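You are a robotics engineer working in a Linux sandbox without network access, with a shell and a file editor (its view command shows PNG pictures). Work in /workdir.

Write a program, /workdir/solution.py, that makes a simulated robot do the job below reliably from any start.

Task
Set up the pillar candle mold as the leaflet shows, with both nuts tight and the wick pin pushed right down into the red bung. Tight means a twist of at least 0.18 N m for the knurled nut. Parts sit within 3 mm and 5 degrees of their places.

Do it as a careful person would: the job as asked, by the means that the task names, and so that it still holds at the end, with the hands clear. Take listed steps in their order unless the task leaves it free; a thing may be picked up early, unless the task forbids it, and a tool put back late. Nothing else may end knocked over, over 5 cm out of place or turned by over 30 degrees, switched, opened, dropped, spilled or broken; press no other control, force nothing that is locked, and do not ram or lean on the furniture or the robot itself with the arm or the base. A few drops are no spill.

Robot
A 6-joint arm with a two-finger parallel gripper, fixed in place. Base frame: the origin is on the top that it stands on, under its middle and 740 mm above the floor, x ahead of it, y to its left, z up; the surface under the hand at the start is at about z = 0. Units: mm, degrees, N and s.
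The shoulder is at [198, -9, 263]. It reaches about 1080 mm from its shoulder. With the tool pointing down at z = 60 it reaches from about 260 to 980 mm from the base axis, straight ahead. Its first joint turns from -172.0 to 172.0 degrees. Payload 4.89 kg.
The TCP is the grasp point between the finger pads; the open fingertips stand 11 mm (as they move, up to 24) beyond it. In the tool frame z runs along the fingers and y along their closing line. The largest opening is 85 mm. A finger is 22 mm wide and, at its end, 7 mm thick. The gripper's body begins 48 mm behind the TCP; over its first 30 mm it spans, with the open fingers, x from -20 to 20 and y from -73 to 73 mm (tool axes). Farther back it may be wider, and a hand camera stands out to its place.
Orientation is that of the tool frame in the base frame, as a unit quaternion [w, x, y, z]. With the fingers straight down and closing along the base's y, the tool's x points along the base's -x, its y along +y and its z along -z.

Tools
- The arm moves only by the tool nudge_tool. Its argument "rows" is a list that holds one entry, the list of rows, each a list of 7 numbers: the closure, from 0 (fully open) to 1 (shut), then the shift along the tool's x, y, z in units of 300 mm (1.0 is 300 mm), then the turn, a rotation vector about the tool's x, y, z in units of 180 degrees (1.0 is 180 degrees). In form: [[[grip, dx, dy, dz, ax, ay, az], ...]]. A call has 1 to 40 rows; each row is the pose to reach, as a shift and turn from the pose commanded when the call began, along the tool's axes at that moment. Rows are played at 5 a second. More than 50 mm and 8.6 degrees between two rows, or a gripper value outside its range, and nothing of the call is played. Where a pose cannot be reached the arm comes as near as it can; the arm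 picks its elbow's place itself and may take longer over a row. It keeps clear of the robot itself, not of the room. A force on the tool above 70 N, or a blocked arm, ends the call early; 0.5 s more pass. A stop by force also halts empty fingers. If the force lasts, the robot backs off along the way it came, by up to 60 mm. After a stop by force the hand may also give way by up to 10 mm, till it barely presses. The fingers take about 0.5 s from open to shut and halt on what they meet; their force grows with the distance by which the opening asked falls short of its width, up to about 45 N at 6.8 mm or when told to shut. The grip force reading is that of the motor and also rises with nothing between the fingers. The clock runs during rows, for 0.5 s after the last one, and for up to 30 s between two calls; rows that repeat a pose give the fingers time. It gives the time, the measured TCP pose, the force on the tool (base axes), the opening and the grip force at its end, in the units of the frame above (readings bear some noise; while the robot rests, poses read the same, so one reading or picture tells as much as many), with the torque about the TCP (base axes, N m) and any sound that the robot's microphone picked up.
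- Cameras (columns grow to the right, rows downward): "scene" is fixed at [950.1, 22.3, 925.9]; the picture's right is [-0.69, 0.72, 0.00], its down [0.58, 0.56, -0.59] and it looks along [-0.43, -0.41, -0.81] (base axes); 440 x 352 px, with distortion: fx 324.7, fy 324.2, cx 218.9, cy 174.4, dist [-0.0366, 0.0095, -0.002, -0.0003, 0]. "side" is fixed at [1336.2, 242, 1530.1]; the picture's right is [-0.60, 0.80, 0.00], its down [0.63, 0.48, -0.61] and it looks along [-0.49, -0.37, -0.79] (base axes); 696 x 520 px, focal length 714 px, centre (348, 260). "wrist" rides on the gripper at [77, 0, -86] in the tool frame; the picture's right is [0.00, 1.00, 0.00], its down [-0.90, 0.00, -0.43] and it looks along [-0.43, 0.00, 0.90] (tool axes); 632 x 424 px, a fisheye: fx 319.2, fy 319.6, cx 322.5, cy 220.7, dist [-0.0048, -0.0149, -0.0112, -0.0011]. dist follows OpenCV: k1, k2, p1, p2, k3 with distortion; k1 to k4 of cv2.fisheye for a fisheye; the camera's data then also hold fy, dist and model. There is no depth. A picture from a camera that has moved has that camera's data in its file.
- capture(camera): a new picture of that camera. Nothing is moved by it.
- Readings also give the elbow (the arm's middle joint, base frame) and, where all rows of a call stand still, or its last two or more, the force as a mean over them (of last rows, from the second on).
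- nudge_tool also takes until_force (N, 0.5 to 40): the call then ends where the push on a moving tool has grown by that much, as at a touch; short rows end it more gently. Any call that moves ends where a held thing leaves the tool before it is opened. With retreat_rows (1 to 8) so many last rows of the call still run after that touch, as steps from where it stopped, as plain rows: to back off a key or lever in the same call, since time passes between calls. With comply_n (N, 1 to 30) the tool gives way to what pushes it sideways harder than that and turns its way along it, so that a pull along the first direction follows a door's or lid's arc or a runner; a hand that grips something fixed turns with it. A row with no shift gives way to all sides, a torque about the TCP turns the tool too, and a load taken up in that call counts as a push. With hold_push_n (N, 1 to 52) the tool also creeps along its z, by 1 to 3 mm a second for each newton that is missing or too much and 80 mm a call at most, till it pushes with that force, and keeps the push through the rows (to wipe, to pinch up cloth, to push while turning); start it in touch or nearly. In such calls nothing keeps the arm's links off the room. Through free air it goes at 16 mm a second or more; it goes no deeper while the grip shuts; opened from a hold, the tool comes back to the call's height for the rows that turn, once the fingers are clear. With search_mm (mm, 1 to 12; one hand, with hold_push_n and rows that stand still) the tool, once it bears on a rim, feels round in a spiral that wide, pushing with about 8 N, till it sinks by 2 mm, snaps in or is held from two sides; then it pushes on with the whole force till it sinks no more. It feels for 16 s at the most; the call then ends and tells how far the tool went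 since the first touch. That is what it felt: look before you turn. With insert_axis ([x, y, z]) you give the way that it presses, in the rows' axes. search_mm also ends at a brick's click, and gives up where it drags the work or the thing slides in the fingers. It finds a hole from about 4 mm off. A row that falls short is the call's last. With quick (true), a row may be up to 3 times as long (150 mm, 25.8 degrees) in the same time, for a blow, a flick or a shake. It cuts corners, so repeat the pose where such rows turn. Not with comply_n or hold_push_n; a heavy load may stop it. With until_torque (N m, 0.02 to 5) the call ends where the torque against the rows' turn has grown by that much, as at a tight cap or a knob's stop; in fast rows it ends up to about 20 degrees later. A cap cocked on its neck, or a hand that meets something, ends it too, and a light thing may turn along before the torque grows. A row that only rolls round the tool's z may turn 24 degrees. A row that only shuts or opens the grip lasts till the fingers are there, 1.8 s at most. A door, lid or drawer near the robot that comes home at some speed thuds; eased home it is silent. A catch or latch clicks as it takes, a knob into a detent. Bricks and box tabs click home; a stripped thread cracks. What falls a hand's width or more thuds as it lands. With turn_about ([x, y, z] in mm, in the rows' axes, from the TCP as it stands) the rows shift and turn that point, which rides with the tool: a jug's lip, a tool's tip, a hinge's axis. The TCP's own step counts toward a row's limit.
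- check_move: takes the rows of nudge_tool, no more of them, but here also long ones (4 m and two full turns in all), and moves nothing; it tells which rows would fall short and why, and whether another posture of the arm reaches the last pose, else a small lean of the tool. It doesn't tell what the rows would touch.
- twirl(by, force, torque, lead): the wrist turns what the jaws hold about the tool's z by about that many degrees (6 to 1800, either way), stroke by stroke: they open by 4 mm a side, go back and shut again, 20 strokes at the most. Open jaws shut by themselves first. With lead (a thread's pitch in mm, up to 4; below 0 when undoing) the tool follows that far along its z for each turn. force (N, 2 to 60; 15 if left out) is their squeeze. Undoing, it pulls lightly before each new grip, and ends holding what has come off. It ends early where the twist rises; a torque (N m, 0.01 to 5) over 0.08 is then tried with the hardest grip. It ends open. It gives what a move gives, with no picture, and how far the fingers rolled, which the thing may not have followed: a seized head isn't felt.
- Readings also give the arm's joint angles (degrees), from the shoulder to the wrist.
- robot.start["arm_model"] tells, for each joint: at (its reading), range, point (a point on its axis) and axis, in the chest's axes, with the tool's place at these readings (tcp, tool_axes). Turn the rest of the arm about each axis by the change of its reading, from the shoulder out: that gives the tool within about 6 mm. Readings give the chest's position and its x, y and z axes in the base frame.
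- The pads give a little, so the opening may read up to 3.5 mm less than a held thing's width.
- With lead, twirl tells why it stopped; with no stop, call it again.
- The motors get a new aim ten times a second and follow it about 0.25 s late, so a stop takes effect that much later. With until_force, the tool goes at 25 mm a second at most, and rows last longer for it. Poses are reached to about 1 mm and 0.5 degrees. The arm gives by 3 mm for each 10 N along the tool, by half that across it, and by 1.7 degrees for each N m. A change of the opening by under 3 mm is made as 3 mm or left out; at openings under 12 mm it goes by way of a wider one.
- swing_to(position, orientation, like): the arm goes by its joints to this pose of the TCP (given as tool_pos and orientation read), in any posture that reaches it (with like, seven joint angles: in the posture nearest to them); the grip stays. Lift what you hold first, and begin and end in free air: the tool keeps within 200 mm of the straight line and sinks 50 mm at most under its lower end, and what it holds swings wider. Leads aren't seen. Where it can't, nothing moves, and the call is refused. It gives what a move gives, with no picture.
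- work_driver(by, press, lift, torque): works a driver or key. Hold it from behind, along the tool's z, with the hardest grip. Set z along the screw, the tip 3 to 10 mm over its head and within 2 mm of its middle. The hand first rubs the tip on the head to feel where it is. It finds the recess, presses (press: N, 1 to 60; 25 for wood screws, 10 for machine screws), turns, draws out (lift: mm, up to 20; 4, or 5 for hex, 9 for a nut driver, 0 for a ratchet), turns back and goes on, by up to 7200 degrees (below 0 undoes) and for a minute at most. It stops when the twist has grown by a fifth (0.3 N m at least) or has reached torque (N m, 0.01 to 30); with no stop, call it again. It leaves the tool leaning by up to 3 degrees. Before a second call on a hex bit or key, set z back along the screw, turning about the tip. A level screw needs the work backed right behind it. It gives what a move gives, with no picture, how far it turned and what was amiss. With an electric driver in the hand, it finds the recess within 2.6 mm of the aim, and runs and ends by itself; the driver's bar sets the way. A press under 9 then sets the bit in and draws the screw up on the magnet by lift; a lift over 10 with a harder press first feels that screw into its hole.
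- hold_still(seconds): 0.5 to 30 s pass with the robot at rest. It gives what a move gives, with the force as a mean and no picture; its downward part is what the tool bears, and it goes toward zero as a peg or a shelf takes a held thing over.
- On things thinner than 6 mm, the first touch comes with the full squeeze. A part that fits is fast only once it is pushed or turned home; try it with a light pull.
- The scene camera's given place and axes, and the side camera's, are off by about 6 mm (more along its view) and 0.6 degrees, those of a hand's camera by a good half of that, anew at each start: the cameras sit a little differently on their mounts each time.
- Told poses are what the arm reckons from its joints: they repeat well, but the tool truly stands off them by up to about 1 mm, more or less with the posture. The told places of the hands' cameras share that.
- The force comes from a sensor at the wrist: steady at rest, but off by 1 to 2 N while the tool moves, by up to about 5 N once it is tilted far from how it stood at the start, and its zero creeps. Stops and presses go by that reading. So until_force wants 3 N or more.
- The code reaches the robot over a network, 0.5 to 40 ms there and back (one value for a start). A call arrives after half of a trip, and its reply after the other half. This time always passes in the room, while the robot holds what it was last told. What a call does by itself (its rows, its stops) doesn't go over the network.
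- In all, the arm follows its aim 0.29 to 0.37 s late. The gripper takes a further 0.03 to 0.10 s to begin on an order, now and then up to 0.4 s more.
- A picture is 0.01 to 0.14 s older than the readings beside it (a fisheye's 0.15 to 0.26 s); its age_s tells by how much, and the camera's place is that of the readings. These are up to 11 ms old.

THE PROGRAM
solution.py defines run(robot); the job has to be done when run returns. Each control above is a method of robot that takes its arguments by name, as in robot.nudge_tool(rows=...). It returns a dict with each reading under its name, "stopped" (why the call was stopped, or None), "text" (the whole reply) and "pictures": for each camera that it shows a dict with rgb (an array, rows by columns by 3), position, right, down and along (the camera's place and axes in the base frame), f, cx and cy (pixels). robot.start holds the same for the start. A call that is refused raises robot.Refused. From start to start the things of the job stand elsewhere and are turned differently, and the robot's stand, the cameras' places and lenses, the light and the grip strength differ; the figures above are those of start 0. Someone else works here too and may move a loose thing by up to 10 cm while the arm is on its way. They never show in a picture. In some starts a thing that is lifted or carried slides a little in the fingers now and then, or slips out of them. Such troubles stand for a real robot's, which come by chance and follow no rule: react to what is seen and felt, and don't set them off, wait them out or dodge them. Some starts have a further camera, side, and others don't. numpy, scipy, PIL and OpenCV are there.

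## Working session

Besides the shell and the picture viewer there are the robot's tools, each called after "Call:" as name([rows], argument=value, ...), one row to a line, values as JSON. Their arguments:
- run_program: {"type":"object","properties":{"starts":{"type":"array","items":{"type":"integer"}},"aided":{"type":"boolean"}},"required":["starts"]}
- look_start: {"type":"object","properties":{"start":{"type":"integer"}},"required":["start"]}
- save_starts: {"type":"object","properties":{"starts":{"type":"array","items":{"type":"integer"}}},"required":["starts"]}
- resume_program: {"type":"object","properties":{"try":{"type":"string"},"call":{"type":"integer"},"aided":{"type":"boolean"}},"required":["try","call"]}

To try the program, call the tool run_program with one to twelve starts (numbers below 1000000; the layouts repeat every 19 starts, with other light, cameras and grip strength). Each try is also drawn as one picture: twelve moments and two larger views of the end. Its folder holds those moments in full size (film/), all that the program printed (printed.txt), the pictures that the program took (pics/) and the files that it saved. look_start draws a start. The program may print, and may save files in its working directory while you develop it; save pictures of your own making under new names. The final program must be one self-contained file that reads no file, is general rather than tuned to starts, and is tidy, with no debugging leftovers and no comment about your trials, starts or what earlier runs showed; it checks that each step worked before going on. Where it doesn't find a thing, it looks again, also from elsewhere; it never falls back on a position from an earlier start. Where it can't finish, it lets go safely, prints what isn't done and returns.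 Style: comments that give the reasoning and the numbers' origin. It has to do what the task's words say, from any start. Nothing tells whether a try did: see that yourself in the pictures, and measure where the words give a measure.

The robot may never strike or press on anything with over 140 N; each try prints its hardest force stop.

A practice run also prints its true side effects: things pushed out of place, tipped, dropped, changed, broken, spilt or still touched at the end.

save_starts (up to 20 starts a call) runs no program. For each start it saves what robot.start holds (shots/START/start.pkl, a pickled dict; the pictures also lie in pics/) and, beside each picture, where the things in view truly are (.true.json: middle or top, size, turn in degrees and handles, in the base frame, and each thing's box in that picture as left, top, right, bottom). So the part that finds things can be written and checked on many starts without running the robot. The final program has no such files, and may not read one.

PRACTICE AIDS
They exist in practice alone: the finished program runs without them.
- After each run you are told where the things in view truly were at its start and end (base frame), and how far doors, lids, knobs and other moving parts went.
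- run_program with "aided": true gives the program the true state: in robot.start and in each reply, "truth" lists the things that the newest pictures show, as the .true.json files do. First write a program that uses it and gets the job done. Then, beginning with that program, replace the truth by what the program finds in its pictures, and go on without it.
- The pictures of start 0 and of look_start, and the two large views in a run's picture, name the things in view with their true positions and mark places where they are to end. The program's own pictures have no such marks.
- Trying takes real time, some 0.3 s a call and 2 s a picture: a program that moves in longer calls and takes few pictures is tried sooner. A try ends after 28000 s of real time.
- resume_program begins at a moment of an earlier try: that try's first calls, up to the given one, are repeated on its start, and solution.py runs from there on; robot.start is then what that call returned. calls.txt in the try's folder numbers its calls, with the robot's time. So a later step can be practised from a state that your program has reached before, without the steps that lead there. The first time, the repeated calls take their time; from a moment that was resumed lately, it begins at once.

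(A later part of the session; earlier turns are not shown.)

```bash
cd /workdir; cat runs/008*/printed.txt | sed "s/('e bung.*('mp bar/('mp bar/; s/| q: [^|]*//" | grep -v '^swing\|^down\|^lift'; tail -2 runs/008*/calls.txt
```

```text
shut -> [ 483.  -285.    28.5] t: 129.1 | p: [482.9, -285.2, 28.8] | ft_force: [0.6, -0.4, 0.3] | mean force: [0.58, -0.34, 0.37] | T: [0.01, 0.08, 0.02] | grip_width: 25.9 | grasp_force: 45.0
in -> [ 656. -335.  174.] t: 134.9 | p: [656.2, -334.8, 173.8] | ft_force: [0.8, 0.1, -0.1] | mean force: [0.83, -0.35, -0.71] | T: [-0.02, 0.13, 0.0] | grip_width: 25.9 | grasp_force: 45.0
seat -> [ 656. -335.  155.] t: 137.6 | p: [656.2, -334.1, 161.0] | ft_force: [0.3, 0.7, 0.8] | T: [0.02, 0.04, 0.02] | grip_width: 25.9 | grasp_force: 45.1 | stopped in row 11: touch; 
search -> [ 656. -335.  161.] t: 154.8 | p: [655.9, -334.3, 160.0] | ft_force: [-8.3, 10.3, 10.9] | mean force: [-0.23, -0.32, 7.24] | T: [0.1, 0.11, 0.05] | grip_width: 25.9 | grasp_force: 44.6 | the tool went since the first touch: [-0.3, -0.1, -1.0]
   truth [('mp bar', [600.0, -335.0, 121.0], 0), ('ed nut', [656.0, -334.0, 140.0], 0)]
run0 t: 222.3 | p: [655.9, -333.7, 157.8] | ft_force: [0.3, -0.1, 0.4] | mean force: [0.56, -0.15, -0.24] | T: [-0.01, 0.04, -0.02] | grip_width: 39.2 | grasp_force: 0.0 | fingers rolled: 1090.0 | strokes: 7
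[-40.7, 34.2, 0.0, 89.4, 124.5, 89.8, 150.3]
   truth [('mp bar', [600.0, -335.0, 121.0], 0), ('ed nut', [656.0, -334.0, 137.0], 0)]
run0b t: 250.1 | p: [655.7, -333.8, 157.9] | ft_force: [0.3, -0.1, -0.2] | mean force: [0.42, -0.05, -0.08] | T: [0.0, 0.05, 0.0] | grip_width: 39.2 | grasp_force: 0.1 | fingers rolled: 220.0 | strokes: 3
[-40.9, 34.1, 0.0, 89.5, 124.6, 89.1, 9.8]
   truth [('mp bar', [600.0, -335.0, 121.0], 0), ('ed nut', [656.0, -334.0, 136.0], 0)]
   truth [('mp bar', [600.0, -335.0, 121.0], 0), ('ed nut', [656.0, -334.0, 136.0], 0)]
shut -> [ 339.  -407.    28.5] t: 267.1 | p: [339.2, -406.5, 28.5] | ft_force: [0.0, -0.2, 0.2] | mean force: [-0.13, -0.19, 0.05] | T: [0.01, 0.03, 0.04] | grip_width: 25.9 | grasp_force: 44.7
in -> [ 544. -335.  174.] t: 273.3 | p: [544.0, -334.8, 174.4] | ft_force: [0.1, -0.3, -0.8] | mean force: [0.64, -0.27, -0.89] | T: [0.01, 0.01, 0.02] | grip_width: 25.9 | grasp_force: 44.7
seat -> [ 544. -335.  155.] t: 276.0 | p: [543.7, -334.0, 160.5] | ft_force: [0.6, 0.8, 0.2] | T: [-0.07, 0.09, 0.03] | grip_width: 25.9 | grasp_force: 45.0 | stopped in row 11: touch; 
search -> [ 544.  -335.   160.5] t: 281.7 | p: [543.5, -334.0, 160.4] | ft_force: [0.2, 0.7, 0.7] | mean force: [0.39, 1.11, 7.01] | T: [-0.07, 0.02, 0.04] | grip_width: 25.9 | grasp_force: 44.6 | the tool went since the first touch: [-0.3, 0.1, -0.1] | stopped in row 4: it sank and bears again, or is held from two sides; the commanded pose is now the measured one
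   truth [('mp bar', [600.0, -335.0, 121.0], 0), ('ed nut', [544.0, -334.0, 140.0], 0)]
run1 t: 351.0 | p: [544.5, -334.2, 157.5] | ft_force: [0.1, 0.1, 0.0] | mean force: [0.25, 0.17, 0.17] | T: [-0.02, 0.01, -0.01] | grip_width: 39.2 | grasp_force: 0.0 | fingers rolled: 1100.0 | strokes: 7
[-47.8, 23.8, 0.0, 106.6, 131.0, 89.9, 152.1]
   truth [('mp bar', [600.0, -335.0, 121.0], 0), ('ed nut', [544.0, -334.0, 137.0], 0)]
run1b t: 411.8 | p: [543.9, -333.7, 155.6] | ft_force: [0.3, 0.0, 0.3] | mean force: [0.46, 0.19, 0.21] | T: [-0.02, 0.06, 0.02] | grip_width: 39.2 | grasp_force: 0.0 | fingers rolled: 900.0 | strokes: 6
[-47.6, 24.0, 0.0, 106.5, 130.9, 90.4, 152.3]
   truth [('mp bar', [600.0, -335.0, 121.0], 0), ('ed nut', [544.0, -334.0, 134.0], 0)]
   truth [('mp bar', [600.0, -335.0, 121.0], 0), ('ed nut', [544.0, -334.0, 134.0], 0)]
on -> [ 656.  -335.   155.5] t: 425.9 | p: [656.2, -334.9, 156.2] | ft_force: [0.5, -0.1, 0.1] | T: [0.01, 0.06, 0.01] | grip_width: 45.1 | grasp_force: 0.0
tight0 t: 455.7 | p: [656.4, -333.7, 154.7] | ft_force: [0.5, 0.0, 0.3] | mean force: [0.61, 0.14, 0.23] | T: [-0.04, 0.06, 0.0] | grip_width: 39.2 | grasp_force: 0.0 | fingers rolled: 500.0 | strokes: 4
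[-40.4, 34.7, 0.0, 88.8, 123.8, 90.4, 99.6]
   truth [('mp bar', [600.0, -335.0, 121.0], 0), ('ed nut', [656.0, -334.0, 135.0], 0)]
on -> [ 544.  -335.   155.5] t: 468.3 | p: [543.8, -335.1, 156.1] | ft_force: [0.3, -0.1, 0.3] | T: [0.0, 0.05, 0.01] | grip_width: 45.1 | grasp_force: 0.1
tight1 t: 495.0 | p: [544.1, -334.3, 155.7] | ft_force: [0.5, 0.3, 0.2] | mean force: [0.4, 0.14, 0.25] | T: [-0.07, 0.08, 0.0] | grip_width: 41.9 | grasp_force: 0.0 | fingers rolled: 261.0 | strokes: 4 | stopped: the twist at the wrist rose to the torque asked for
[-47.9, 24.0, 0.0, 106.4, 130.6, 89.8, 10.7]
   truth [('mp bar', [599.0, -335.0, 121.0], 1), ('ed nut', [544.0, -334.0, 134.0], 0)]
on -> [ 656.  -335.   155.5] t: 505.4 | p: [656.4, -334.7, 156.0] | ft_force: [0.8, 0.2, 0.6] | T: [-0.05, 0.1, 0.01] | grip_width: 45.1 | grasp_force: 0.1
tight0 t: 529.9 | p: [655.8, -334.2, 155.5] | ft_force: [0.7, -0.2, 0.2] | mean force: [0.76, -0.18, 0.35] | T: [0.01, 0.09, 0.01] | grip_width: 39.2 | grasp_force: 0.0 | fingers rolled: 191.0 | strokes: 4 | stopped: the twist at the wrist rose to the torque asked for
[-40.7, 34.7, 0.0, 88.5, 123.2, 89.8, -23.7]
   truth [('mp bar', [599.0, -335.0, 121.0], 0), ('ed nut', [656.0, -334.0, 134.0], 0)]
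on -> [ 544.  -335.   155.5] t: 539.5 | p: [543.7, -334.7, 156.2] | ft_force: [0.5, 0.1, 0.1] | T: [-0.03, 0.07, 0.01] | grip_width: 45.1 | grasp_force: 0.1
tight1 t: 551.6 | p: [543.9, -334.2, 155.7] | ft_force: [0.8, -0.3, 0.3] | mean force: [0.62, -0.2, 0.21] | T: [0.01, 0.12, -0.01] | grip_width: 41.3 | grasp_force: 0.0 | fingers rolled: 9.0 | strokes: 2 | stopped: the twist at the wrist rose to the torque asked for
[-47.8, 24.1, 0.0, 106.2, 130.3, 89.9, -33.1]
   truth [('mp bar', [599.0, -335.0, 121.0], 0), ('ed nut', [544.0, -334.0, 134.0], 0)]
   truth [('ck pin', [401.0, -415.0, 73.0], 1)]
   truth [('ck pin', [401.0, -415.0, 73.0], 1)]
shut -> [ 401. -415.  148.] t: 565.6 | p: [400.8, -415.2, 148.5] | ft_force: [0.8, -0.3, 0.7] | mean force: [0.73, -0.18, 0.88] | T: [0.03, 0.12, 0.0] | grip_width: 16.0 | grasp_force: 44.7
   truth [('ck pin', [401.0, -414.0, 118.0], 1)]
   truth [('mp bar', [599.0, -335.0, 121.0], 0), ('ck pin', [600.0, -334.0, 203.0], 1), ('ed nut', [656.0, -334.0, 134.0], 0), ('ed nut', [544.0, -334.0, 134.0], 0)]
bar -> [ 600. -335.  240.] t: 574.7 | p: [600.1, -335.2, 263.4] | ft_force: [0.4, -0.5, -1.2] | T: [-0.09, 0.02, 0.01] | grip_width: 16.0 | grasp_force: 45.1 | stopped in row 10: touch; 
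   truth [('mp bar', [599.0, -335.0, 121.0], 0), ('ck pin', [600.0, -335.0, 188.0], 1), ('ed nut', [656.0, -334.0, 134.0], 0), ('ed nut', [544.0, -334.0, 134.0], 0)]
in2 -> [ 600. -335.  175.] t: 578.9 | p: [599.9, -335.1, 178.9] | ft_force: [-0.5, 0.7, 6.4] | T: [0.0, 0.16, 0.01] | grip_width: 16.0 | grasp_force: 44.3
   truth [('mp bar', [599.0, -335.0, 121.0], 0), ('ck pin', [599.0, -335.0, 104.0], 1), ('ed nut', [656.0, -334.0, 134.0], 0), ('ed nut', [544.0, -334.0, 134.0], 0)]
bung -> [ 600. -335.  140.] t: 581.5 | p: [599.7, -335.0, 164.1] | ft_force: [0.0, 0.0, 0.5] | T: [0.03, 0.07, 0.01] | grip_width: 16.0 | grasp_force: 44.5 | stopped in row 10: touch; 
   truth [('mp bar', [599.0, -335.0, 121.0], 0), ('ck pin', [599.0, -335.0, 89.0], 1), ('ed nut', [656.0, -334.0, 134.0], 0), ('ed nut', [544.0, -334.0, 134.0], 0)]
push 8 -> [ 600.  -335.   164.1] t: 583.9 | p: [599.9, -335.2, 163.2] | ft_force: [-1.4, 1.5, 6.2] | mean force: [-1.26, 1.36, 6.81] | T: [0.02, 0.08, 0.01] | grip_width: 16.0 | grasp_force: 45.4
   truth [('mp bar', [599.0, -335.0, 121.0], 0), ('ck pin', [600.0, -335.0, 88.0], 1), ('ed nut', [656.0, -334.0, 134.0], 0), ('ed nut', [544.0, -334.0, 134.0], 0)]
push 14 -> [ 599.9 -335.2  163.2] t: 586.3 | p: [599.6, -335.0, 155.7] | ft_force: [-2.9, 3.2, 13.9] | mean force: [-2.25, 2.06, 9.48] | T: [0.01, 0.19, 0.0] | grip_width: 16.0 | grasp_force: 44.7
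   truth [('mp bar', [599.0, -335.0, 121.0], 0), ('ck pin', [600.0, -335.0, 81.0], 0), ('ed nut', [656.0, -334.0, 134.0], 0), ('ed nut', [544.0, -334.0, 134.0], 0)]
push 20 -> [ 599.6 -335.   155.7] t: 588.8 | p: [599.6, -335.0, 155.7] | ft_force: [-4.6, 4.1, 20.6] | mean force: [-4.33, 4.09, 19.29] | T: [0.14, 0.21, 0.02] | grip_width: 16.0 | grasp_force: 44.8
   truth [('mp bar', [599.0, -335.0, 121.0], 0), ('ck pin', [600.0, -335.0, 81.0], 0), ('ed nut', [656.0, -334.0, 134.0], 0), ('ed nut', [544.0, -334.0, 134.0], 0)]
push 26 -> [ 599.6 -335.   155.7] t: 591.2 | p: [600.3, -335.2, 152.0] | ft_force: [-4.6, 4.9, 23.7] | mean force: [-4.61, 4.76, 23.34] | T: [0.11, 0.24, -0.01] | grip_width: 16.0 | grasp_force: 44.9
   truth [('mp bar', [599.0, -335.0, 121.0], 0), ('ck pin', [600.0, -335.0, 81.0], 0), ('ed nut', [656.0, -334.0, 134.0], 0), ('ed nut', [544.0, -334.0, 134.0], 0)]
open -> [ 600.3 -335.2  152. ] t: 593.1 | p: [600.3, -335.2, 152.0] | ft_force: [0.8, -0.1, 0.5] | mean force: [0.63, 0.08, 0.43] | T: [0.0, 0.13, 0.0] | grip_width: 40.3 | grasp_force: 0.1
   truth [('mp bar', [599.0, -335.0, 121.0], 0), ('ck pin', [600.0, -335.0, 81.0], 0), ('ed nut', [656.0, -334.0, 134.0], 0), ('ed nut', [544.0, -334.0, 134.0], 0)]
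top -> [ 600.3 -335.   165. ] t: 599.9 | p: [600.2, -335.1, 172.0] | ft_force: [0.7, -0.2, 1.1] | T: [0.0, 0.1, 0.01] | grip_width: 0.0 | grasp_force: 33.1 | stopped in row 17: touch; 
push 15 -> [ 600.3 -335.   172. ] t: 602.3 | p: [600.3, -335.1, 171.8] | ft_force: [-2.4, 2.6, 14.2] | mean force: [-2.4, 2.68, 13.65] | T: [0.05, 0.18, 0.03] | grip_width: 0.0 | grasp_force: 34.9
   truth [('mp bar', [599.0, -335.0, 121.0], 0), ('ck pin', [600.0, -335.0, 81.0], 0), ('ed nut', [656.0, -334.0, 134.0], 0), ('ed nut', [544.0, -334.0, 134.0], 0)]
push 30 -> [ 600.3 -335.1  171.8] t: 604.7 | p: [600.2, -335.4, 171.8] | ft_force: [-6.8, 6.0, 31.6] | mean force: [-5.78, 5.38, 28.5] | T: [0.13, 0.27, -0.02] | grip_width: 0.0 | grasp_force: 35.5
   truth [('mp bar', [599.0, -335.0, 121.0], 0), ('ck pin', [600.0, -335.0, 81.0], 0), ('ed nut', [656.0, -334.0, 134.0], 0), ('ed nut', [544.0, -334.0, 134.0], 0)]
push 45 -> [ 600.2 -335.4  171.8] t: 607.2 | p: [600.0, -335.3, 171.7] | ft_force: [-7.8, 7.2, 44.5] | mean force: [-7.18, 6.76, 43.4] | T: [0.15, 0.33, -0.01] | grip_width: 0.0 | grasp_force: 34.8
   truth [('mp bar', [599.0, -335.0, 121.0], 0), ('ck pin', [600.0, -335.0, 80.0], 0), ('ed nut', [656.0, -334.0, 134.0], 0), ('ed nut', [544.0, -334.0, 134.0], 0)]
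   truth [('mp bar', [599.0, -335.0, 121.0], 0), ('ck pin', [600.0, -335.0, 81.0], 0), ('ed nut', [656.0, -334.0, 134.0], 0), ('ed nut', [544.0, -334.0, 134.0], 0)]
214 608.6 s nudge_tool
215 608.6 s capture
```

```bash
cd /workdir; python3 - <<'E'
import json,pickle,numpy as np,glob
import cv2
im=np.full((800,1400,3),255,np.uint8)
col={'bung':(0,0,255),'tube':(128,128,128),'llar':(0,160,0),' bar':(255,0,0),' nut':(0,180,220),' pin':(0,0,0)}
for s in range(19):
    T={}
    for f in glob.glob(f'shots/{s}/pics/*.true.json'):
        for t in json.load(open(f))['things']: T[(t['name'],tuple(t['centre']))]=t
    T=list(T.values()); pin=[t for t in T if t['name']=='wick pin'][0]
    a=np.radians(pin['yaw']); R=np.array([[np.cos(a),-np.sin(a)],[np.sin(a),np.cos(a)]])
    B=np.array(pin['centre'][:2])+R@[-199.3,-80.4]
    d=pickle.load(open(f'shots/{s}/start.pkl','rb'))
    out=[]
    for t in T:
        q=R.T@(np.array(t['centre'][:2])-B); r=np.hypot(t['centre'][0]-60,t['centre'][1])
        k=t['name'][-4:]
        if k in col: cv2.circle(im,(int(700+q[0]*1.4),int(450+q[1]*1.4)),int(t['size'][1]*.7),col[k],1)
        if k in col and (r>880 or r<330): out.append((k,round(r)))
        if k=='flet': out.append((k,q.round(),(t['yaw']-pin['yaw']+180)%360-180))
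    print(s,B.round(),pin['yaw'],out,'hand',(R.T@(np.array(d['tool_pos'][:2])-B)).round(),d['arm_model']['point'][0],d['arm_model']['range'][0])
cv2.rectangle(im,(700-105,450-56),(700+105,450+56),(0,0,0),2)
cv2.imwrite('tmp/a.png',im)
E
```

```text
0 [ 600. -335.] 180.0 [] hand [437. 137.] [60.0, 0.0, 0.0] [-170.0, 170.0]
1 [ 600. -335.] 180.0 [] hand [ 98. -80.] [60.0, 0.0, 0.0] [-170.0, 170.0]
2 [ 500. -235.] 180.0 [(' bar', 320), ('flet', array([-50., 235.]), -7.0)] hand [ 75. 192.] [60.0, 0.0, 0.0] [-170.0, 170.0]
3 [ 600. -235.] 180.0 [('flet', array([ 20., 289.]), -1.0)] hand [332. 291.] [60.0, 0.0, 0.0] [-170.0, 170.0]
4 [ 285. -550.] -90.0 [(' nut', 945)] hand [ -46. -276.] [60.0, 0.0, 0.0] [-170.0, 170.0]
5 [ 400. -335.] 180.0 [(' bar', 282)] hand [-100. -216.] [60.0, 0.0, 0.0] [-170.0, 170.0]
6 [ 590. -259.] -45.0 [(' nut', 938), ('flet', array([-31., 256.]), -5.0)] hand [-159.   71.] [60.0, 0.0, 0.0] [-170.0, 170.0]
7 [ 600. -335.] 180.0 [('tube', 898)] hand [381. 204.] [60.0, 0.0, 0.0] [-170.0, 170.0]
8 [ 550. -285.] 180.0 [] hand [363. 199.] [60.0, 0.0, 0.0] [-170.0, 170.0]
9 [ 600. -335.] 180.0 [('flet', array([ 75., 276.]), -3.0)] hand [288.  32.] [60.0, 0.0, 0.0] [-170.0, 170.0]
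10 [ 519. -329.] -45.0 [('flet', array([-18., 287.]), 2.0)] hand [-267.  316.] [60.0, 0.0, 0.0] [-170.0, 170.0]
11 [ 500. -335.] 180.0 [] hand [  82. -121.] [60.0, 0.0, 0.0] [-170.0, 170.0]
12 [ 600. -335.] 180.0 [('tube', 907), ('flet', array([ 26., 295.]), 0.0)] hand [271.  50.] [60.0, 0.0, 0.0] [-170.0, 170.0]
13 [ 335. -600.] -90.0 [(' nut', 933)] hand [ 173. -408.] [60.0, 0.0, 0.0] [-170.0, 170.0]
14 [ 661. -188.] -45.0 [(' nut', 946)] hand [   3. -426.] [60.0, 0.0, 0.0] [-170.0, 170.0]
15 [ 600. -285.] 180.0 [('tube', 917), ('flet', array([ 95., 256.]), 0.0)] hand [189. -44.] [60.0, 0.0, 0.0] [-170.0, 170.0]
16 [ 661. -188.] -45.0 [] hand [-167. -263.] [60.0, 0.0, 0.0] [-170.0, 170.0]
17 [ 600. -335.] 180.0 [('flet', array([ 23., 293.]), -1.0)] hand [256. 210.] [60.0, 0.0, 0.0] [-170.0, 170.0]
18 [ 590. -188.] -45.0 [('tube', 226)] hand [  67. -212.] [60.0, 0.0, 0.0] [-170.0, 170.0]
```

View /workdir/tmp/a.png

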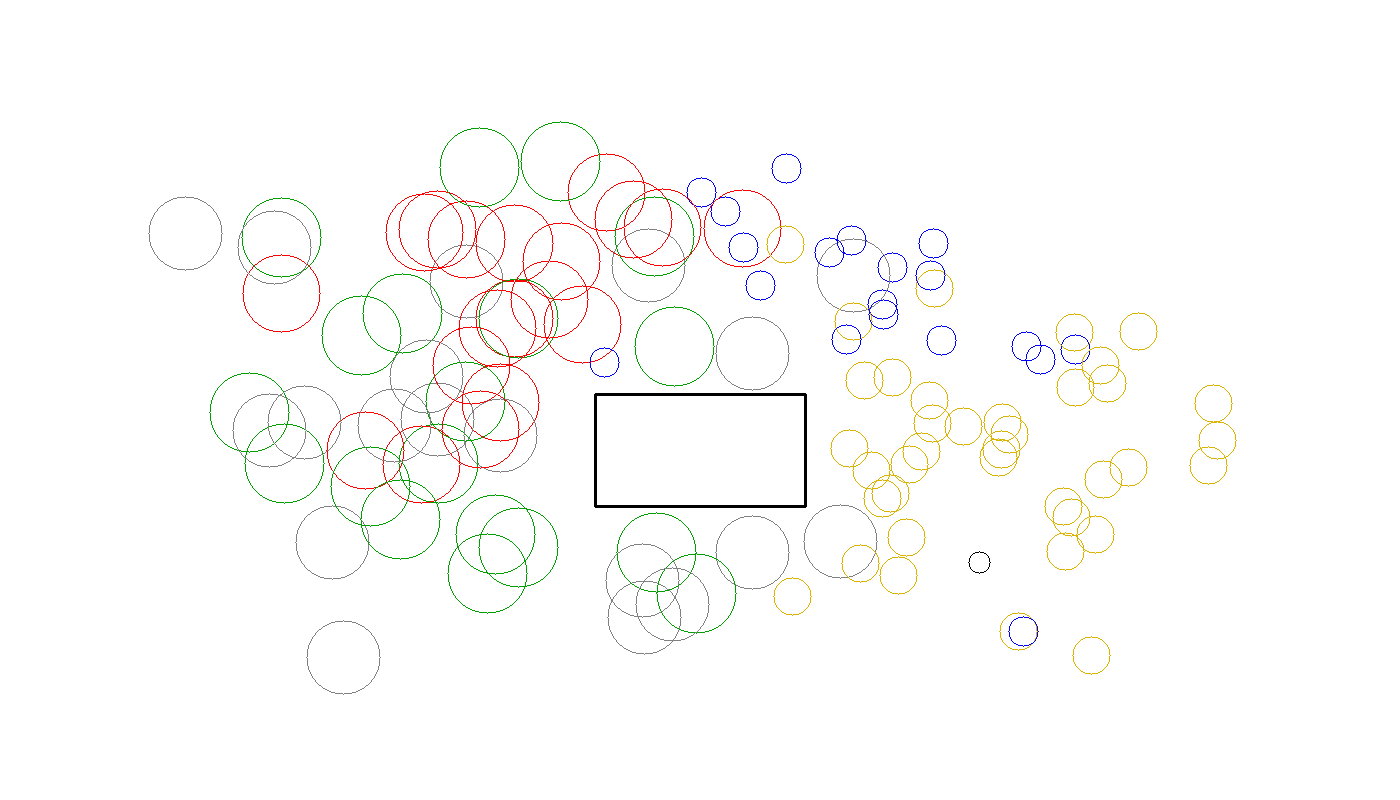

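```bash
cd /workdir; mkdir -p src; cat > src/a_head.py <<'E'
import itertools

import cv2
import numpy as np
from scipy import ndimage
from scipy.optimize import least_squares
from scipy.spatial.transform import Rotation

UP = np.array([0.0, 0.0, 1.0])


class Trouble(Exception):
    """A step cannot be finished; the message says what is amiss."""


# ---------------------------------------------------------------- frames

def frame(position=(0, 0, 0), rotation=None):
    """A 4 x 4 pose."""
    T = np.eye(4)
    T[:len(position), 3] = position
    if rotation is not None:
        T[:3, :3] = rotation
    return T


def turn(axis, degrees):
    """A pose that only turns, about "x", "y", "z" or a unit vector."""
    axis = np.eye(3)["xyz".index(axis)] if isinstance(axis, str) else np.asarray(axis, float)
    return frame(rotation=cv2.Rodrigues(axis * np.radians(degrees))[0])


def upright(x, y, z=0.0, yaw=0.0):
    return frame((x, y, z)) @ turn("z", yaw)


def hanging(position, yaw, pitch=0.0):
    """Tool pose with the fingers down and the camera's side toward yaw.

    A positive pitch swings the fingertips toward the camera's side."""
    return frame(position) @ turn("z", yaw) @ turn("x", 180) @ turn("y", pitch)


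def shifted(T, dx=0.0, dy=0.0, dz=0.0):
    return frame((dx, dy, dz)) @ T


def at_height(T, z):
    return shifted(T, dz=z - T[2, 3])


def apply(T, points):
    return np.asarray(points, float) @ T[:3, :3].T + T[:3, 3]


def inverse(T):
    return frame(-T[:3, :3].T @ T[:3, 3], T[:3, :3].T)


def rotvec(T):
    return Rotation.from_matrix(T[:3, :3]).as_rotvec(degrees=True)


def yaw_of(T):
    return np.degrees(np.arctan2(T[1, 0], T[0, 0]))


def lean_of(T):
    """Angle between a pose's z and the vertical."""
    return np.degrees(np.arccos(np.clip(T[2, 2], -1, 1)))


def wrap(degrees):
    return (degrees + 180.0) % 360.0 - 180.0


def distance(A, B):
    """Level distance between two poses."""
    return float(np.hypot(*(A[:2, 3] - B[:2, 3])))


E
cat > src/b_arm.py <<'E'
# ---------------------------------------------------------------- the arm

MAX_OPENING = 85.0


def fingertip(opening):
    """How far the fingertips stand beyond the TCP.

    The fingers swing on 57 mm links: 11 mm when open, 24 mm when shut."""
    return np.sqrt(57.0 ** 2 - (opening / 2 - 5.3) ** 2) - 32.5


class Kinematics:
    """Reach checks with the joint axes that the robot tells at the start."""

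    def __init__(self, start):
        model = start["arm_model"]
        chest = frame(start["chest position"], np.array(start["chest axes"], float).T)
        self.used = [i for i, axis in enumerate(model["axis"]) if np.any(axis)]
        self.home = np.array(model["at"], float)[self.used]
        self.range = np.array(model["range"], float)[self.used]
        self.points = apply(chest, np.array(model["point"])[self.used])
        axes = np.array(model["axis"], float)[self.used] @ chest[:3, :3].T
        self.axes = axes / np.linalg.norm(axes, axis=1, keepdims=True)
        self.tool = measured_pose(start)
        self.foot = self.points[0, :2]

    def forward(self, joints):
        """The tool's pose, and a point and a direction for each joint."""
        T, points, axes = np.eye(4), [], []
        for point, axis, angle in zip(self.points, self.axes, joints - self.home):
            points.append(apply(T, point))
            axes.append(T[:3, :3] @ axis)
            R = turn(axis, angle)
            R[:3, 3] = point - R[:3, :3] @ point
            T = T @ R
        return T @ self.tool, np.array(points), np.array(axes)

    def bearing(self, T):
        return np.degrees(np.arctan2(T[1, 3] - self.foot[1], T[0, 3] - self.foot[0]))

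    def solve(self, T):
        """Joint angles for T in the starting posture, or None when out of reach."""
        joints = self.home.copy()
        swing = wrap(self.bearing(T) - self.bearing(self.tool))
        joints[0] += swing
        joints[-1] += swing - yaw_of(T) + yaw_of(self.tool)
        for _ in range(40):
            now, points, axes = self.forward(joints)
            # A turn of one radian counts as 300 mm, about the wrist's length.
            error = np.r_[T[:3, 3] - now[:3, 3], 300 * np.radians(rotvec(T @ inverse(now)))]
            if np.abs(error).max() < 0.2:
                break
            J = np.c_[np.cross(axes, now[:3, 3] - points), 300 * axes].T
            step = np.degrees(np.linalg.solve(J.T @ J + 20 * np.eye(6), J.T @ error))
            joints += step * min(1.0, 20 / np.abs(step).max())
        else:
            return None
        joints[-1] = wrap(joints[-1])
        # The elbow keeps 14 degrees off full stretch, where small steps get jerky.
        low, high = self.range[:, 0] + [3, 3, 12, 3, 3, 6], self.range[:, 1] - [3, 3, 3, 3, 3, 6]
        return joints if np.all((joints > low) & (joints < high)) else None


def measured_pose(reading):
    w, x, y, z = reading["orientation"]
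    return frame(reading["tool_pos"], Rotation.from_quat([x, y, z, w]).as_matrix())


class Arm:
    """Moves to poses in the base frame.

    Rows are relative to the commanded pose, which is not reported, so it is
    tracked here. The measured pose scatters round it by about 0.6 mm and only
    stands in for it after calls that moved the tool by themselves."""

    def __init__(self, robot):
        self.robot = robot
        self.kinematics = Kinematics(robot.start)
        self.reading = robot.start
        self.pose = measured_pose(robot.start)
        self.exact = False
        self.opening = min(robot.start["grip_width"], MAX_OPENING)

    @property
    def measured(self):
        return measured_pose(self.reading)

    @property
    def width(self):
        return self.reading["grip_width"]

    @property
    def force(self):
        return np.array(self.reading.get("mean force", self.reading["ft_force"]), float)

    @property
    def joints(self):
        return np.array(self.reading["joint angles"], float)[self.kinematics.used]

    def adopt(self, reading):
        self.reading, self.pose, self.exact = reading, measured_pose(reading), False

    def play(self, poses, **options):
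        """Runs through the poses; returns why it was stopped, or None."""
        for first in range(0, len(poses), 40):
            part, begin = poses[first:first + 40], self.pose
            steps = [inverse(begin) @ T for T in part]
            rows = [[float(v) for v in (1 - self.opening / MAX_OPENING, *S[:3, 3] / 300, *rotvec(S) / 180)]
                    for S in steps]
            self.reading = self.robot.nudge_tool(rows=[rows], **options)
            stopped, miss = self.reading["stopped"], inverse(part[-1]) @ self.measured
            way = part[-1][:3, 3] - begin[:3, 3]
            if stopped and "row's line" in stopped and np.linalg.norm(way) > 0:
                gone = (self.measured[:3, 3] - begin[:3, 3]) @ way / (way @ way)
                self.pose = shifted(begin, *(gone * way))
            elif (stopped or "hold_push_n" in options
                  or np.linalg.norm(miss[:3, 3]) > 3 or np.linalg.norm(rotvec(miss)) > 1.5):
                self.adopt(self.reading)
            else:
                self.pose = part[-1]
            if stopped:
                return stopped
        return None

    def path(self, goal, step=40.0):
        """Poses along the straight line to goal, eased at both ends.

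        The turn about the vertical goes the way that the last joint's range allows."""
        spin = wrap(yaw_of(goal) - yaw_of(self.pose))
        joints = self.kinematics.solve(goal)
        if joints is not None:
            needed = (joints[0] - self.joints[0]) - (joints[-1] - self.joints[-1])
            spin += 360 * round((needed - spin) / 360)
        way = goal[:3, 3] - self.pose[:3, 3]
        tilt = rotvec(inverse(turn("z", spin) @ self.pose) @ goal)
        # Easing makes the middle rows 1.5 times the mean; a row may turn 8.6 degrees.
        count = int(np.ceil(1.5 * max(np.linalg.norm(way) / step, (abs(spin) + np.linalg.norm(tilt)) / 8.3, 0.1)))
        poses = []
        for u in np.arange(1, count + 1) / count:
            u = u * u * (3 - 2 * u)
            T = turn("z", spin * u) @ self.pose @ frame(rotation=Rotation.from_rotvec(tilt * u, degrees=True).as_matrix())
            T[:3, 3] = self.pose[:3, 3] + way * u
            poses.append(T)
        return poses

    def move(self, goal, step=40.0, rest=0):
        """A move through free air, with rest rows of standing still at its end."""
        return self.play(self.path(goal, step) + [goal] * rest)

    def settle(self):
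        """In free air: makes the commanded pose exactly known again, by an absolute move."""
        if not self.exact:
            x, y, z, w = (float(v) for v in Rotation.from_matrix(self.pose[:3, :3]).as_quat())
            self.reading = self.robot.swing_to(position=[float(v) for v in self.pose[:3, 3]],
                                               orientation=[w, x, y, z], like=self.reading["joint angles"])
            self.exact = True

    def feel(self, z, force=4.0, step=2.0):
        """Goes straight down toward height z; true when something was met first."""
        goal, depth = at_height(self.pose, z), self.pose[2, 3] - z
        count = max(1, int(np.ceil(abs(depth) / step)))
        poses = [shifted(goal, dz=depth * (1 - k / count)) for k in range(1, count + 1)]
        return self.play(poses, until_force=force) is not None

    def push(self, force, rows=6, **options):
        """Presses straight down with a steady force."""
        down = [float(v) for v in -self.pose[2, :3]]
        return self.play([self.pose] * rows, hold_push_n=force, insert_axis=down, **options)

    def grip(self, opening):
        self.opening = float(np.clip(opening, 0, MAX_OPENING))
        self.play([self.pose] * 2)

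    def twirl(self, degrees, torque, lead):
        """Turns the nut between the jaws; returns the angle rolled and the reason for a stop."""
        self.adopt(self.robot.twirl(by=degrees, force=20, torque=torque, lead=lead))
        self.opening = min(self.width, MAX_OPENING)
        return self.reading.get("fingers rolled", 0.0), self.reading["stopped"]


E
cat > dev/collect.py <<'E'
import pickle
def run(robot):
    arm=Arm(robot); K=arm.kinematics
    T={}
    def see(o):
        for t in o.get('truth',[]): T[(t['name'],tuple(np.round(np.array(t['centre'])/30)))]=t
    see(robot.start)
    pin=[t for t in T.values() if t['name']=='wick pin'][0]
    plate=upright(*pin['centre'][:2],0,pin['yaw'])@frame((-199.3,-80.4,0))
    log={'start':robot.start,'plate':plate}
    def snap(n):
        o=robot.capture(camera='wrist'); see(o); o['arm']=dict(arm.reading); log[n]=o
    def go(G):
        for k in range(12):
            if K.solve(G) is not None: break
            b=np.radians(K.bearing(G)); s=-1 if np.hypot(G[0,3]-60,G[1,3])>500 else 1
            G=shifted(G,s*15*np.cos(b),s*15*np.sin(b))
        else: print('unreachable'); return False
        r=arm.move(G,rest=2); e=inverse(G)@arm.measured
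        if r or np.linalg.norm(e[:3,3])>2: print('miss',r,e[:3,3],rotvec(e),arm.joints,K.solve(G))
        return True
    go(at_height(arm.pose,max(340,arm.pose[2,3])))
    c=np.mean([t['centre'] for t in T.values() if t['name'] in('silicone bung','clamp bar')],0)
    b=K.bearing(frame(c))
    go(hanging((c[0],c[1],340),b+180,8)); arm.settle(); snap('first')
    y=yaw_of(plate)-90
    for k,u in enumerate([-200,0,200]):
        go(hanging(apply(plate,(u,-30,330)),y,8)); snap(f's{k}')
    go(hanging(apply(plate,(0,0,300)),b+180))
    for k,j in enumerate([-135,-45,45,135]):
        go(hanging(apply(plate,(0,0,170)),K.bearing(plate)+170+j)); snap(f'c{k}')
    go(at_height(arm.pose,300))
    for k,t in enumerate(list(T.values())):
        if t['name'][-4:] in ('bung','tube','llar',' bar',' nut',' pin'):
            P=frame(t['centre']); G=hanging((*t['centre'][:2],200 if t['name']=='wick pin' else 175),K.bearing(P)+170)
            go(at_height(arm.pose,230))
            if go(at_height(G,230)) and go(G): snap(f'p{k}_'+t['name'].split()[-1])
    log['truth']=list(T.values())
    pickle.dump(log,open('log.pkl','wb'))
E
cat src/a_head.py src/b_arm.py dev/collect.py > solution.py
python3 - <<'E'
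import pickle,time,numpy as np
exec(open('/workdir/solution.py').read())
d=pickle.load(open('/workdir/shots/0/start.pkl','rb')); K=Kinematics(d)
t=time.time()
for p,y in [((782.2,-344.1,96.8),180),((327.4,-263.7,93),180),((963,-282,28),160),((273,-75,88),160),((273,-75,140),160),((968,-130,88),160)]:
    print(p,K.solve(hanging(p,y)),K.solve(hanging(p,y,12)),K.solve(hanging(p,y,-12)))
print(time.time()-t,[round(fingertip(w),1) for w in (85,70,56,47,28,16,0)])
E
```

```text
(782.2, -344.1, 96.8) [-35.11478893  53.15074484  64.00397944 117.16507702  90.02022135
 -35.10479169] [-33.12250855  59.47554671  49.53660783  98.92906653  96.54482898
 -32.53725351] [-37.34154845  49.25372607  75.45254908 134.30971254  82.77411029
 -36.72096028]
(327.4, -263.7, 93) [-65.47959847   9.37866462 142.99222277 152.38890047  90.01088764
 -65.46960505] [-58.60822163  12.43786556 136.91042155 143.04817003 100.23696475
 -58.03611308] [-73.60917076   8.0230028  148.64563753 160.12000161  78.50233639
 -73.24884424]
(963, -282, 28) None None [-25.8011919   76.72344019  30.53709667 119.20028671  88.81929201
  -5.66512402]
(273, -75, 88) None [-48.53344856  -6.46971869 157.26030445 140.2214378   95.72205226
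 -27.99645594] None
(273, -75, 140) [-55.78399702 -32.50414855 160.13136354 127.63776436  90.02002902
 -35.77400095] [-48.54193218 -19.57661749 152.77183781 122.62423671  95.7258536
 -28.0038046 ] None
(968, -130, 88) [-16.55396777  78.18425516  14.71213702  92.89450545  90.02404523
   3.45603282] None [-16.35179725  66.46042359  42.67827437 121.11093307  90.78153978
   3.57879109]
0.05274653434753418 [np.float64(10.7), np.float64(16.2), np.float64(19.8), np.float64(21.5), np.float64(23.8), np.float64(24.4), np.float64(24.3)]
```

Call:
run_program(starts=[0,20,40,60,80,100,120,140,160,180,200,220], aided=true)

```text
start 0: the program ran to its end; ended at 85 s after 48 calls; force stops 0; side effects: none; picture: runs/009_start0/film.png
truly, at the start (base frame, mm): silicone bung middle [733.0, -241.0, 9.0], turned 62.0 degrees; clear mold tube middle [637.0, -203.0, 45.0], turned 74.0 degrees; pouring collar middle [787.0, -344.0, 11.0], turned -18.0 degrees; clamp bar middle [332.0, -263.0, 5.0], turned -173.0 degrees; wick pin middle [401.0, -415.0, 73.0], turned 180.0 degrees; knurled nut middle [483.0, -285.0, 8.0], turned 155.0 degrees; knurled nut middle [339.0, -407.0, 8.0], turned -27.0 degrees; short cream pillar candle middle [33.0, -652.0, 30.0], turned 165.0 degrees; tall cream pillar candle middle [-50.0, -674.0, 40.0], turned -171.0 degrees
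truly, at the end (base frame, mm): silicone bung middle [733.0, -241.0, 9.0], turned 62.0 degrees; clear mold tube middle [637.0, -203.0, 45.0], turned 74.0 degrees; pouring collar middle [787.0, -344.0, 11.0], turned -18.0 degrees; clamp bar middle [332.0, -263.0, 5.0], turned -173.0 degrees; wick pin middle [401.0, -415.0, 73.0], turned 180.0 degrees; knurled nut middle [483.0, -285.0, 8.0], turned 155.0 degrees; knurled nut middle [339.0, -407.0, 8.0], turned -27.0 degrees; leaflet middle [666.0, -575.0, 133.0], turned 178.0 degrees; short cream pillar candle middle [33.0, -652.0, 30.0], turned 165.0 degrees

start 20: the program ran to its end; ended at 88 s after 48 calls; force stops 0; side effects: none; picture: runs/009_start20/film.png
truly, at the start (base frame, mm): silicone bung middle [699.0, -200.0, 9.0], turned -80.0 degrees; clear mold tube middle [640.0, -454.0, 45.0], turned 30.0 degrees; pouring collar middle [842.0, -253.0, 11.0], turned -167.0 degrees; clamp bar middle [470.0, -231.0, 5.0], turned 169.0 degrees; wick pin middle [401.0, -415.0, 73.0], turned 180.0 degrees; knurled nut middle [341.0, -375.0, 8.0], turned 70.0 degrees; knurled nut middle [333.0, -251.0, 8.0], turned 162.0 degrees; short cream pillar candle middle [33.0, -652.0, 30.0], turned 165.0 degrees; tall cream pillar candle middle [-50.0, -674.0, 40.0], turned -171.0 degrees
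truly, at the end (base frame, mm): silicone bung middle [699.0, -200.0, 9.0], turned -80.0 degrees; clear mold tube middle [640.0, -454.0, 45.0], turned 30.0 degrees; pouring collar middle [842.0, -253.0, 11.0], turned -167.0 degrees; clamp bar middle [470.0, -231.0, 5.0], turned 169.0 degrees; wick pin middle [401.0, -415.0, 73.0], turned 180.0 degrees; knurled nut middle [341.0, -375.0, 8.0], turned 70.0 degrees; knurled nut middle [333.0, -251.0, 8.0], turned 162.0 degrees

start 40: the program ran to its end; ended at 85 s after 48 calls; force stops 0; side effects: none; picture: runs/009_start40/film.png
truly, at the start (base frame, mm): silicone bung middle [548.0, -70.0, 9.0], turned -20.0 degrees; clear mold tube middle [667.0, -114.0, 45.0], turned 156.0 degrees; pouring collar middle [797.0, -244.0, 11.0], turned 112.0 degrees; clamp bar middle [363.0, -104.0, 5.0], turned 61.0 degrees; wick pin middle [301.0, -315.0, 73.0], turned 180.0 degrees; knurled nut middle [334.0, -216.0, 8.0], turned -23.0 degrees; knurled nut middle [273.0, -364.0, 8.0], turned 56.0 degrees; leaflet middle [550.0, -470.0, 133.0], turned 173.0 degrees
truly, at the end (base frame, mm): silicone bung middle [548.0, -70.0, 9.0], turned -20.0 degrees; clear mold tube middle [667.0, -114.0, 45.0], turned 156.0 degrees; pouring collar middle [797.0, -244.0, 11.0], turned 112.0 degrees; clamp bar middle [363.0, -104.0, 5.0], turned 61.0 degrees; wick pin middle [301.0, -315.0, 73.0], turned 180.0 degrees; knurled nut middle [334.0, -216.0, 8.0], turned -23.0 degrees; knurled nut middle [273.0, -364.0, 8.0], turned 56.0 degrees; leaflet middle [550.0, -470.0, 133.0], turned 173.0 degrees; short cream pillar candle middle [-67.0, -552.0, 30.0], turned 165.0 degrees

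start 60: the program ran to its end; ended at 85 s after 48 calls; force stops 0; side effects: none; picture: runs/009_start60/film.png
truly, at the start (base frame, mm): silicone bung middle [743.0, -201.0, 9.0], turned 111.0 degrees; clear mold tube middle [500.0, -300.0, 45.0], turned 6.0 degrees; pouring collar middle [730.0, -304.0, 11.0], turned -133.0 degrees; clamp bar middle [569.0, -90.0, 5.0], turned -21.0 degrees; wick pin middle [401.0, -315.0, 73.0], turned 180.0 degrees; knurled nut middle [387.0, -240.0, 8.0], turned 112.0 degrees; knurled nut middle [335.0, -283.0, 8.0], turned 140.0 degrees
truly, at the end (base frame, mm): silicone bung middle [743.0, -201.0, 9.0], turned 111.0 degrees; clear mold tube middle [500.0, -300.0, 45.0], turned 6.0 degrees; pouring collar middle [730.0, -304.0, 11.0], turned -133.0 degrees; clamp bar middle [569.0, -90.0, 5.0], turned -21.0 degrees; wick pin middle [401.0, -315.0, 73.0], turned 180.0 degrees; knurled nut middle [387.0, -240.0, 8.0], turned 112.0 degrees; knurled nut middle [335.0, -283.0, 8.0], turned 140.0 degrees; leaflet middle [580.0, -524.0, 133.0], turned 179.0 degrees; short cream pillar candle middle [33.0, -552.0, 30.0], turned 165.0 degrees

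start 80: the program ran to its end; ended at 87 s after 48 calls; force stops 0; side effects: none; picture: runs/009_start80/film.png
truly, at the start (base frame, mm): silicone bung middle [295.0, -351.0, 9.0], turned -97.0 degrees; clear mold tube middle [160.0, -659.0, 45.0], turned 43.0 degrees; pouring collar middle [191.0, -420.0, 11.0], turned -62.0 degrees; clamp bar middle [414.0, -781.0, 5.0], turned 89.0 degrees; wick pin middle [365.0, -749.0, 73.0], turned -90.0 degrees; knurled nut middle [286.0, -708.0, 8.0], turned -56.0 degrees; knurled nut middle [278.0, -919.0, 8.0], turned -128.0 degrees
truly, at the end (base frame, mm): silicone bung middle [295.0, -351.0, 9.0], turned -97.0 degrees; clear mold tube middle [160.0, -659.0, 45.0], turned 43.0 degrees; pouring collar middle [191.0, -420.0, 11.0], turned -62.0 degrees; clamp bar middle [414.0, -781.0, 5.0], turned 89.0 degrees; wick pin middle [365.0, -749.0, 73.0], turned -90.0 degrees; knurled nut middle [286.0, -708.0, 8.0], turned -56.0 degrees; knurled nut middle [278.0, -919.0, 8.0], turned -128.0 degrees; leaflet middle [566.0, -613.0, 133.0], turned -93.0 degrees; short cream pillar candle middle [602.0, -1117.0, 30.0], turned -105.0 degrees

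start 100: the program ran to its end; ended at 82 s after 48 calls; force stops 0; side effects: none; picture: runs/009_start100/film.png
truly, at the start (base frame, mm): silicone bung middle [508.0, -227.0, 9.0], turned 178.0 degrees; clear mold tube middle [588.0, -313.0, 45.0], turned 100.0 degrees; pouring collar middle [722.0, -308.0, 11.0], turned -160.0 degrees; clamp bar middle [167.0, -261.0, 5.0], turned 53.0 degrees; wick pin middle [201.0, -415.0, 73.0], turned 180.0 degrees; knurled nut middle [291.0, -243.0, 8.0], turned 33.0 degrees; knurled nut middle [270.0, -369.0, 8.0], turned -172.0 degrees; leaflet middle [399.0, -555.0, 133.0], turned -180.0 degrees
truly, at the end (base frame, mm): silicone bung middle [508.0, -227.0, 9.0], turned 178.0 degrees; clear mold tube middle [588.0, -313.0, 45.0], turned 100.0 degrees; pouring collar middle [722.0, -308.0, 11.0], turned -160.0 degrees; clamp bar middle [167.0, -261.0, 5.0], turned 53.0 degrees; wick pin middle [201.0, -415.0, 73.0], turned 180.0 degrees; knurled nut middle [291.0, -243.0, 8.0], turned 33.0 degrees; knurled nut middle [270.0, -369.0, 8.0], turned -172.0 degrees; leaflet middle [399.0, -555.0, 133.0], turned -180.0 degrees

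start 120: the program ran to its end; ended at 83 s after 48 calls; force stops 0; side effects: none; picture: runs/009_start120/film.png
truly, at the start (base frame, mm): silicone bung middle [427.0, -218.0, 9.0], turned -89.0 degrees; clear mold tube middle [627.0, -164.0, 45.0], turned 141.0 degrees; pouring collar middle [525.0, -298.0, 11.0], turned -179.0 degrees; clamp bar middle [657.0, -436.0, 5.0], turned 163.0 degrees; wick pin middle [788.0, -343.0, 73.0], turned -45.0 degrees; knurled nut middle [665.0, -335.0, 8.0], turned -165.0 degrees; knurled nut middle [826.0, -542.0, 8.0], turned -7.0 degrees
truly, at the end (base frame, mm): silicone bung middle [427.0, -218.0, 9.0], turned -89.0 degrees; clear mold tube middle [627.0, -164.0, 45.0], turned 141.0 degrees; pouring collar middle [525.0, -298.0, 11.0], turned -179.0 degrees; clamp bar middle [657.0, -436.0, 5.0], turned 163.0 degrees; wick pin middle [788.0, -343.0, 73.0], turned -45.0 degrees; knurled nut middle [665.0, -335.0, 8.0], turned -165.0 degrees; knurled nut middle [826.0, -542.0, 8.0], turned -7.0 degrees

start 140: the program ran to its end; ended at 86 s after 48 calls; force stops 0; side effects: none; picture: runs/009_start140/film.png
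truly, at the start (base frame, mm): silicone bung middle [684.0, -245.0, 9.0], turned 20.0 degrees; clear mold tube middle [863.0, -401.0, 45.0], turned -29.0 degrees; pouring collar middle [813.0, -237.0, 11.0], turned -134.0 degrees; clamp bar middle [582.0, -164.0, 5.0], turned 174.0 degrees; wick pin middle [401.0, -415.0, 73.0], turned 180.0 degrees; knurled nut middle [451.0, -345.0, 8.0], turned -95.0 degrees; knurled nut middle [318.0, -395.0, 8.0], turned -162.0 degrees; leaflet middle [536.0, -581.0, 133.0], turned 169.0 degrees
truly, at the end (base frame, mm): silicone bung middle [684.0, -245.0, 9.0], turned 20.0 degrees; clear mold tube middle [863.0, -401.0, 45.0], turned -29.0 degrees; pouring collar middle [813.0, -237.0, 11.0], turned -134.0 degrees; clamp bar middle [582.0, -164.0, 5.0], turned 174.0 degrees; wick pin middle [401.0, -415.0, 73.0], turned 180.0 degrees; knurled nut middle [451.0, -345.0, 8.0], turned -95.0 degrees; knurled nut middle [318.0, -395.0, 8.0], turned -162.0 degrees; leaflet middle [536.0, -581.0, 133.0], turned 169.0 degrees; short cream pillar candle middle [33.0, -652.0, 30.0], turned 165.0 degrees

start 160: the program ran to its end; ended at 86 s after 48 calls; force stops 0; side effects: none; picture: runs/009_start160/film.png
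truly, at the start (base frame, mm): silicone bung middle [738.0, -127.0, 9.0], turned 61.0 degrees; clear mold tube middle [513.0, -216.0, 45.0], turned -158.0 degrees; pouring collar middle [849.0, -133.0, 11.0], turned -50.0 degrees; clamp bar middle [307.0, -220.0, 5.0], turned -158.0 degrees; wick pin middle [351.0, -365.0, 73.0], turned 180.0 degrees; knurled nut middle [413.0, -233.0, 8.0], turned 105.0 degrees; knurled nut middle [244.0, -297.0, 8.0], turned 156.0 degrees
truly, at the end (base frame, mm): silicone bung middle [738.0, -127.0, 9.0], turned 61.0 degrees; clear mold tube middle [513.0, -216.0, 45.0], turned -158.0 degrees; pouring collar middle [849.0, -133.0, 11.0], turned -50.0 degrees; clamp bar middle [307.0, -220.0, 5.0], turned -158.0 degrees; wick pin middle [351.0, -365.0, 73.0], turned 180.0 degrees; knurled nut middle [413.0, -233.0, 8.0], turned 105.0 degrees; knurled nut middle [244.0, -297.0, 8.0], turned 156.0 degrees; short cream pillar candle middle [-17.0, -602.0, 30.0], turned 165.0 degrees

start 180: the program ran to its end; ended at 85 s after 48 calls; force stops 0; side effects: none; picture: runs/009_start180/film.png
truly, at the start (base frame, mm): silicone bung middle [733.0, -187.0, 9.0], turned 103.0 degrees; clear mold tube middle [563.0, -408.0, 45.0], turned 167.0 degrees; pouring collar middle [768.0, -300.0, 11.0], turned 173.0 degrees; clamp bar middle [557.0, -217.0, 5.0], turned 154.0 degrees; wick pin middle [401.0, -415.0, 73.0], turned 180.0 degrees; knurled nut middle [433.0, -219.0, 8.0], turned 145.0 degrees; knurled nut middle [412.0, -318.0, 8.0], turned -175.0 degrees; leaflet middle [525.0, -611.0, 133.0], turned 177.0 degrees
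truly, at the end (base frame, mm): silicone bung middle [733.0, -187.0, 9.0], turned 103.0 degrees; clear mold tube middle [563.0, -408.0, 45.0], turned 167.0 degrees; pouring collar middle [768.0, -300.0, 11.0], turned 173.0 degrees; clamp bar middle [557.0, -217.0, 5.0], turned 154.0 degrees; wick pin middle [401.0, -415.0, 73.0], turned 180.0 degrees; knurled nut middle [433.0, -219.0, 8.0], turned 145.0 degrees; knurled nut middle [412.0, -318.0, 8.0], turned -175.0 degrees; leaflet middle [525.0, -611.0, 133.0], turned 177.0 degrees

start 200: the program ran to its end; ended at 87 s after 48 calls; force stops 0; side effects: none; picture: runs/009_start200/film.png
truly, at the start (base frame, mm): silicone bung middle [342.0, -412.0, 9.0], turned 90.0 degrees; clear mold tube middle [344.0, -228.0, 45.0], turned -28.0 degrees; pouring collar middle [590.0, -255.0, 11.0], turned 158.0 degrees; clamp bar middle [421.0, -515.0, 5.0], turned -51.0 degrees; wick pin middle [717.0, -413.0, 73.0], turned -45.0 degrees; knurled nut middle [683.0, -366.0, 8.0], turned -144.0 degrees; knurled nut middle [679.0, -574.0, 8.0], turned -9.0 degrees; leaflet middle [709.0, -113.0, 133.0], turned -43.0 degrees
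truly, at the end (base frame, mm): silicone bung middle [342.0, -412.0, 9.0], turned 90.0 degrees; clear mold tube middle [344.0, -228.0, 45.0], turned -28.0 degrees; pouring collar middle [590.0, -255.0, 11.0], turned 158.0 degrees; clamp bar middle [421.0, -515.0, 5.0], turned -51.0 degrees; wick pin middle [717.0, -413.0, 73.0], turned -45.0 degrees; knurled nut middle [683.0, -366.0, 8.0], turned -144.0 degrees; knurled nut middle [679.0, -574.0, 8.0], turned -9.0 degrees

start 220: the program ran to its end; ended at 83 s after 48 calls; force stops 0; side effects: none; picture: runs/009_start220/film.png
truly, at the start (base frame, mm): silicone bung middle [739.0, -335.0, 9.0], turned 14.0 degrees; clear mold tube middle [643.0, -324.0, 45.0], turned 90.0 degrees; pouring collar middle [533.0, -182.0, 11.0], turned -61.0 degrees; clamp bar middle [336.0, -210.0, 5.0], turned 163.0 degrees; wick pin middle [301.0, -415.0, 73.0], turned 180.0 degrees; knurled nut middle [232.0, -290.0, 8.0], turned 69.0 degrees; knurled nut middle [137.0, -346.0, 8.0], turned 23.0 degrees; leaflet middle [475.0, -601.0, 133.0], turned -173.0 degrees; short cream pillar candle middle [-67.0, -652.0, 30.0], turned 165.0 degrees
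truly, at the end (base frame, mm): silicone bung middle [739.0, -335.0, 9.0], turned 14.0 degrees; clear mold tube middle [643.0, -324.0, 45.0], turned 90.0 degrees; pouring collar middle [533.0, -182.0, 11.0], turned -61.0 degrees; clamp bar middle [336.0, -210.0, 5.0], turned 163.0 degrees; wick pin middle [301.0, -415.0, 73.0], turned 180.0 degrees; knurled nut middle [232.0, -290.0, 8.0], turned 69.0 degrees; knurled nut middle [137.0, -346.0, 8.0], turned 23.0 degrees; short cream pillar candle middle [-67.0, -652.0, 30.0], turned 165.0 degrees; leaflet middle [475.0, -601.0, 133.0], turned -173.0 degrees
```

```bash
cd /workdir; ls runs; cat runs/009*/printed.txt runs/01*/printed.txt runs/02*/printed.txt
```

```text
002_start0
003_start0
004_start0
005_start0
006_start0
007_start0
008_start0
009_start0
009_start100
009_start120
009_start140
009_start160
009_start180
009_start20
009_start200
009_start220
009_start40
009_start60
009_start80cat: 'runs/01*/printed.txt': No such file or directory
cat: 'runs/02*/printed.txt': No such file or directory
```

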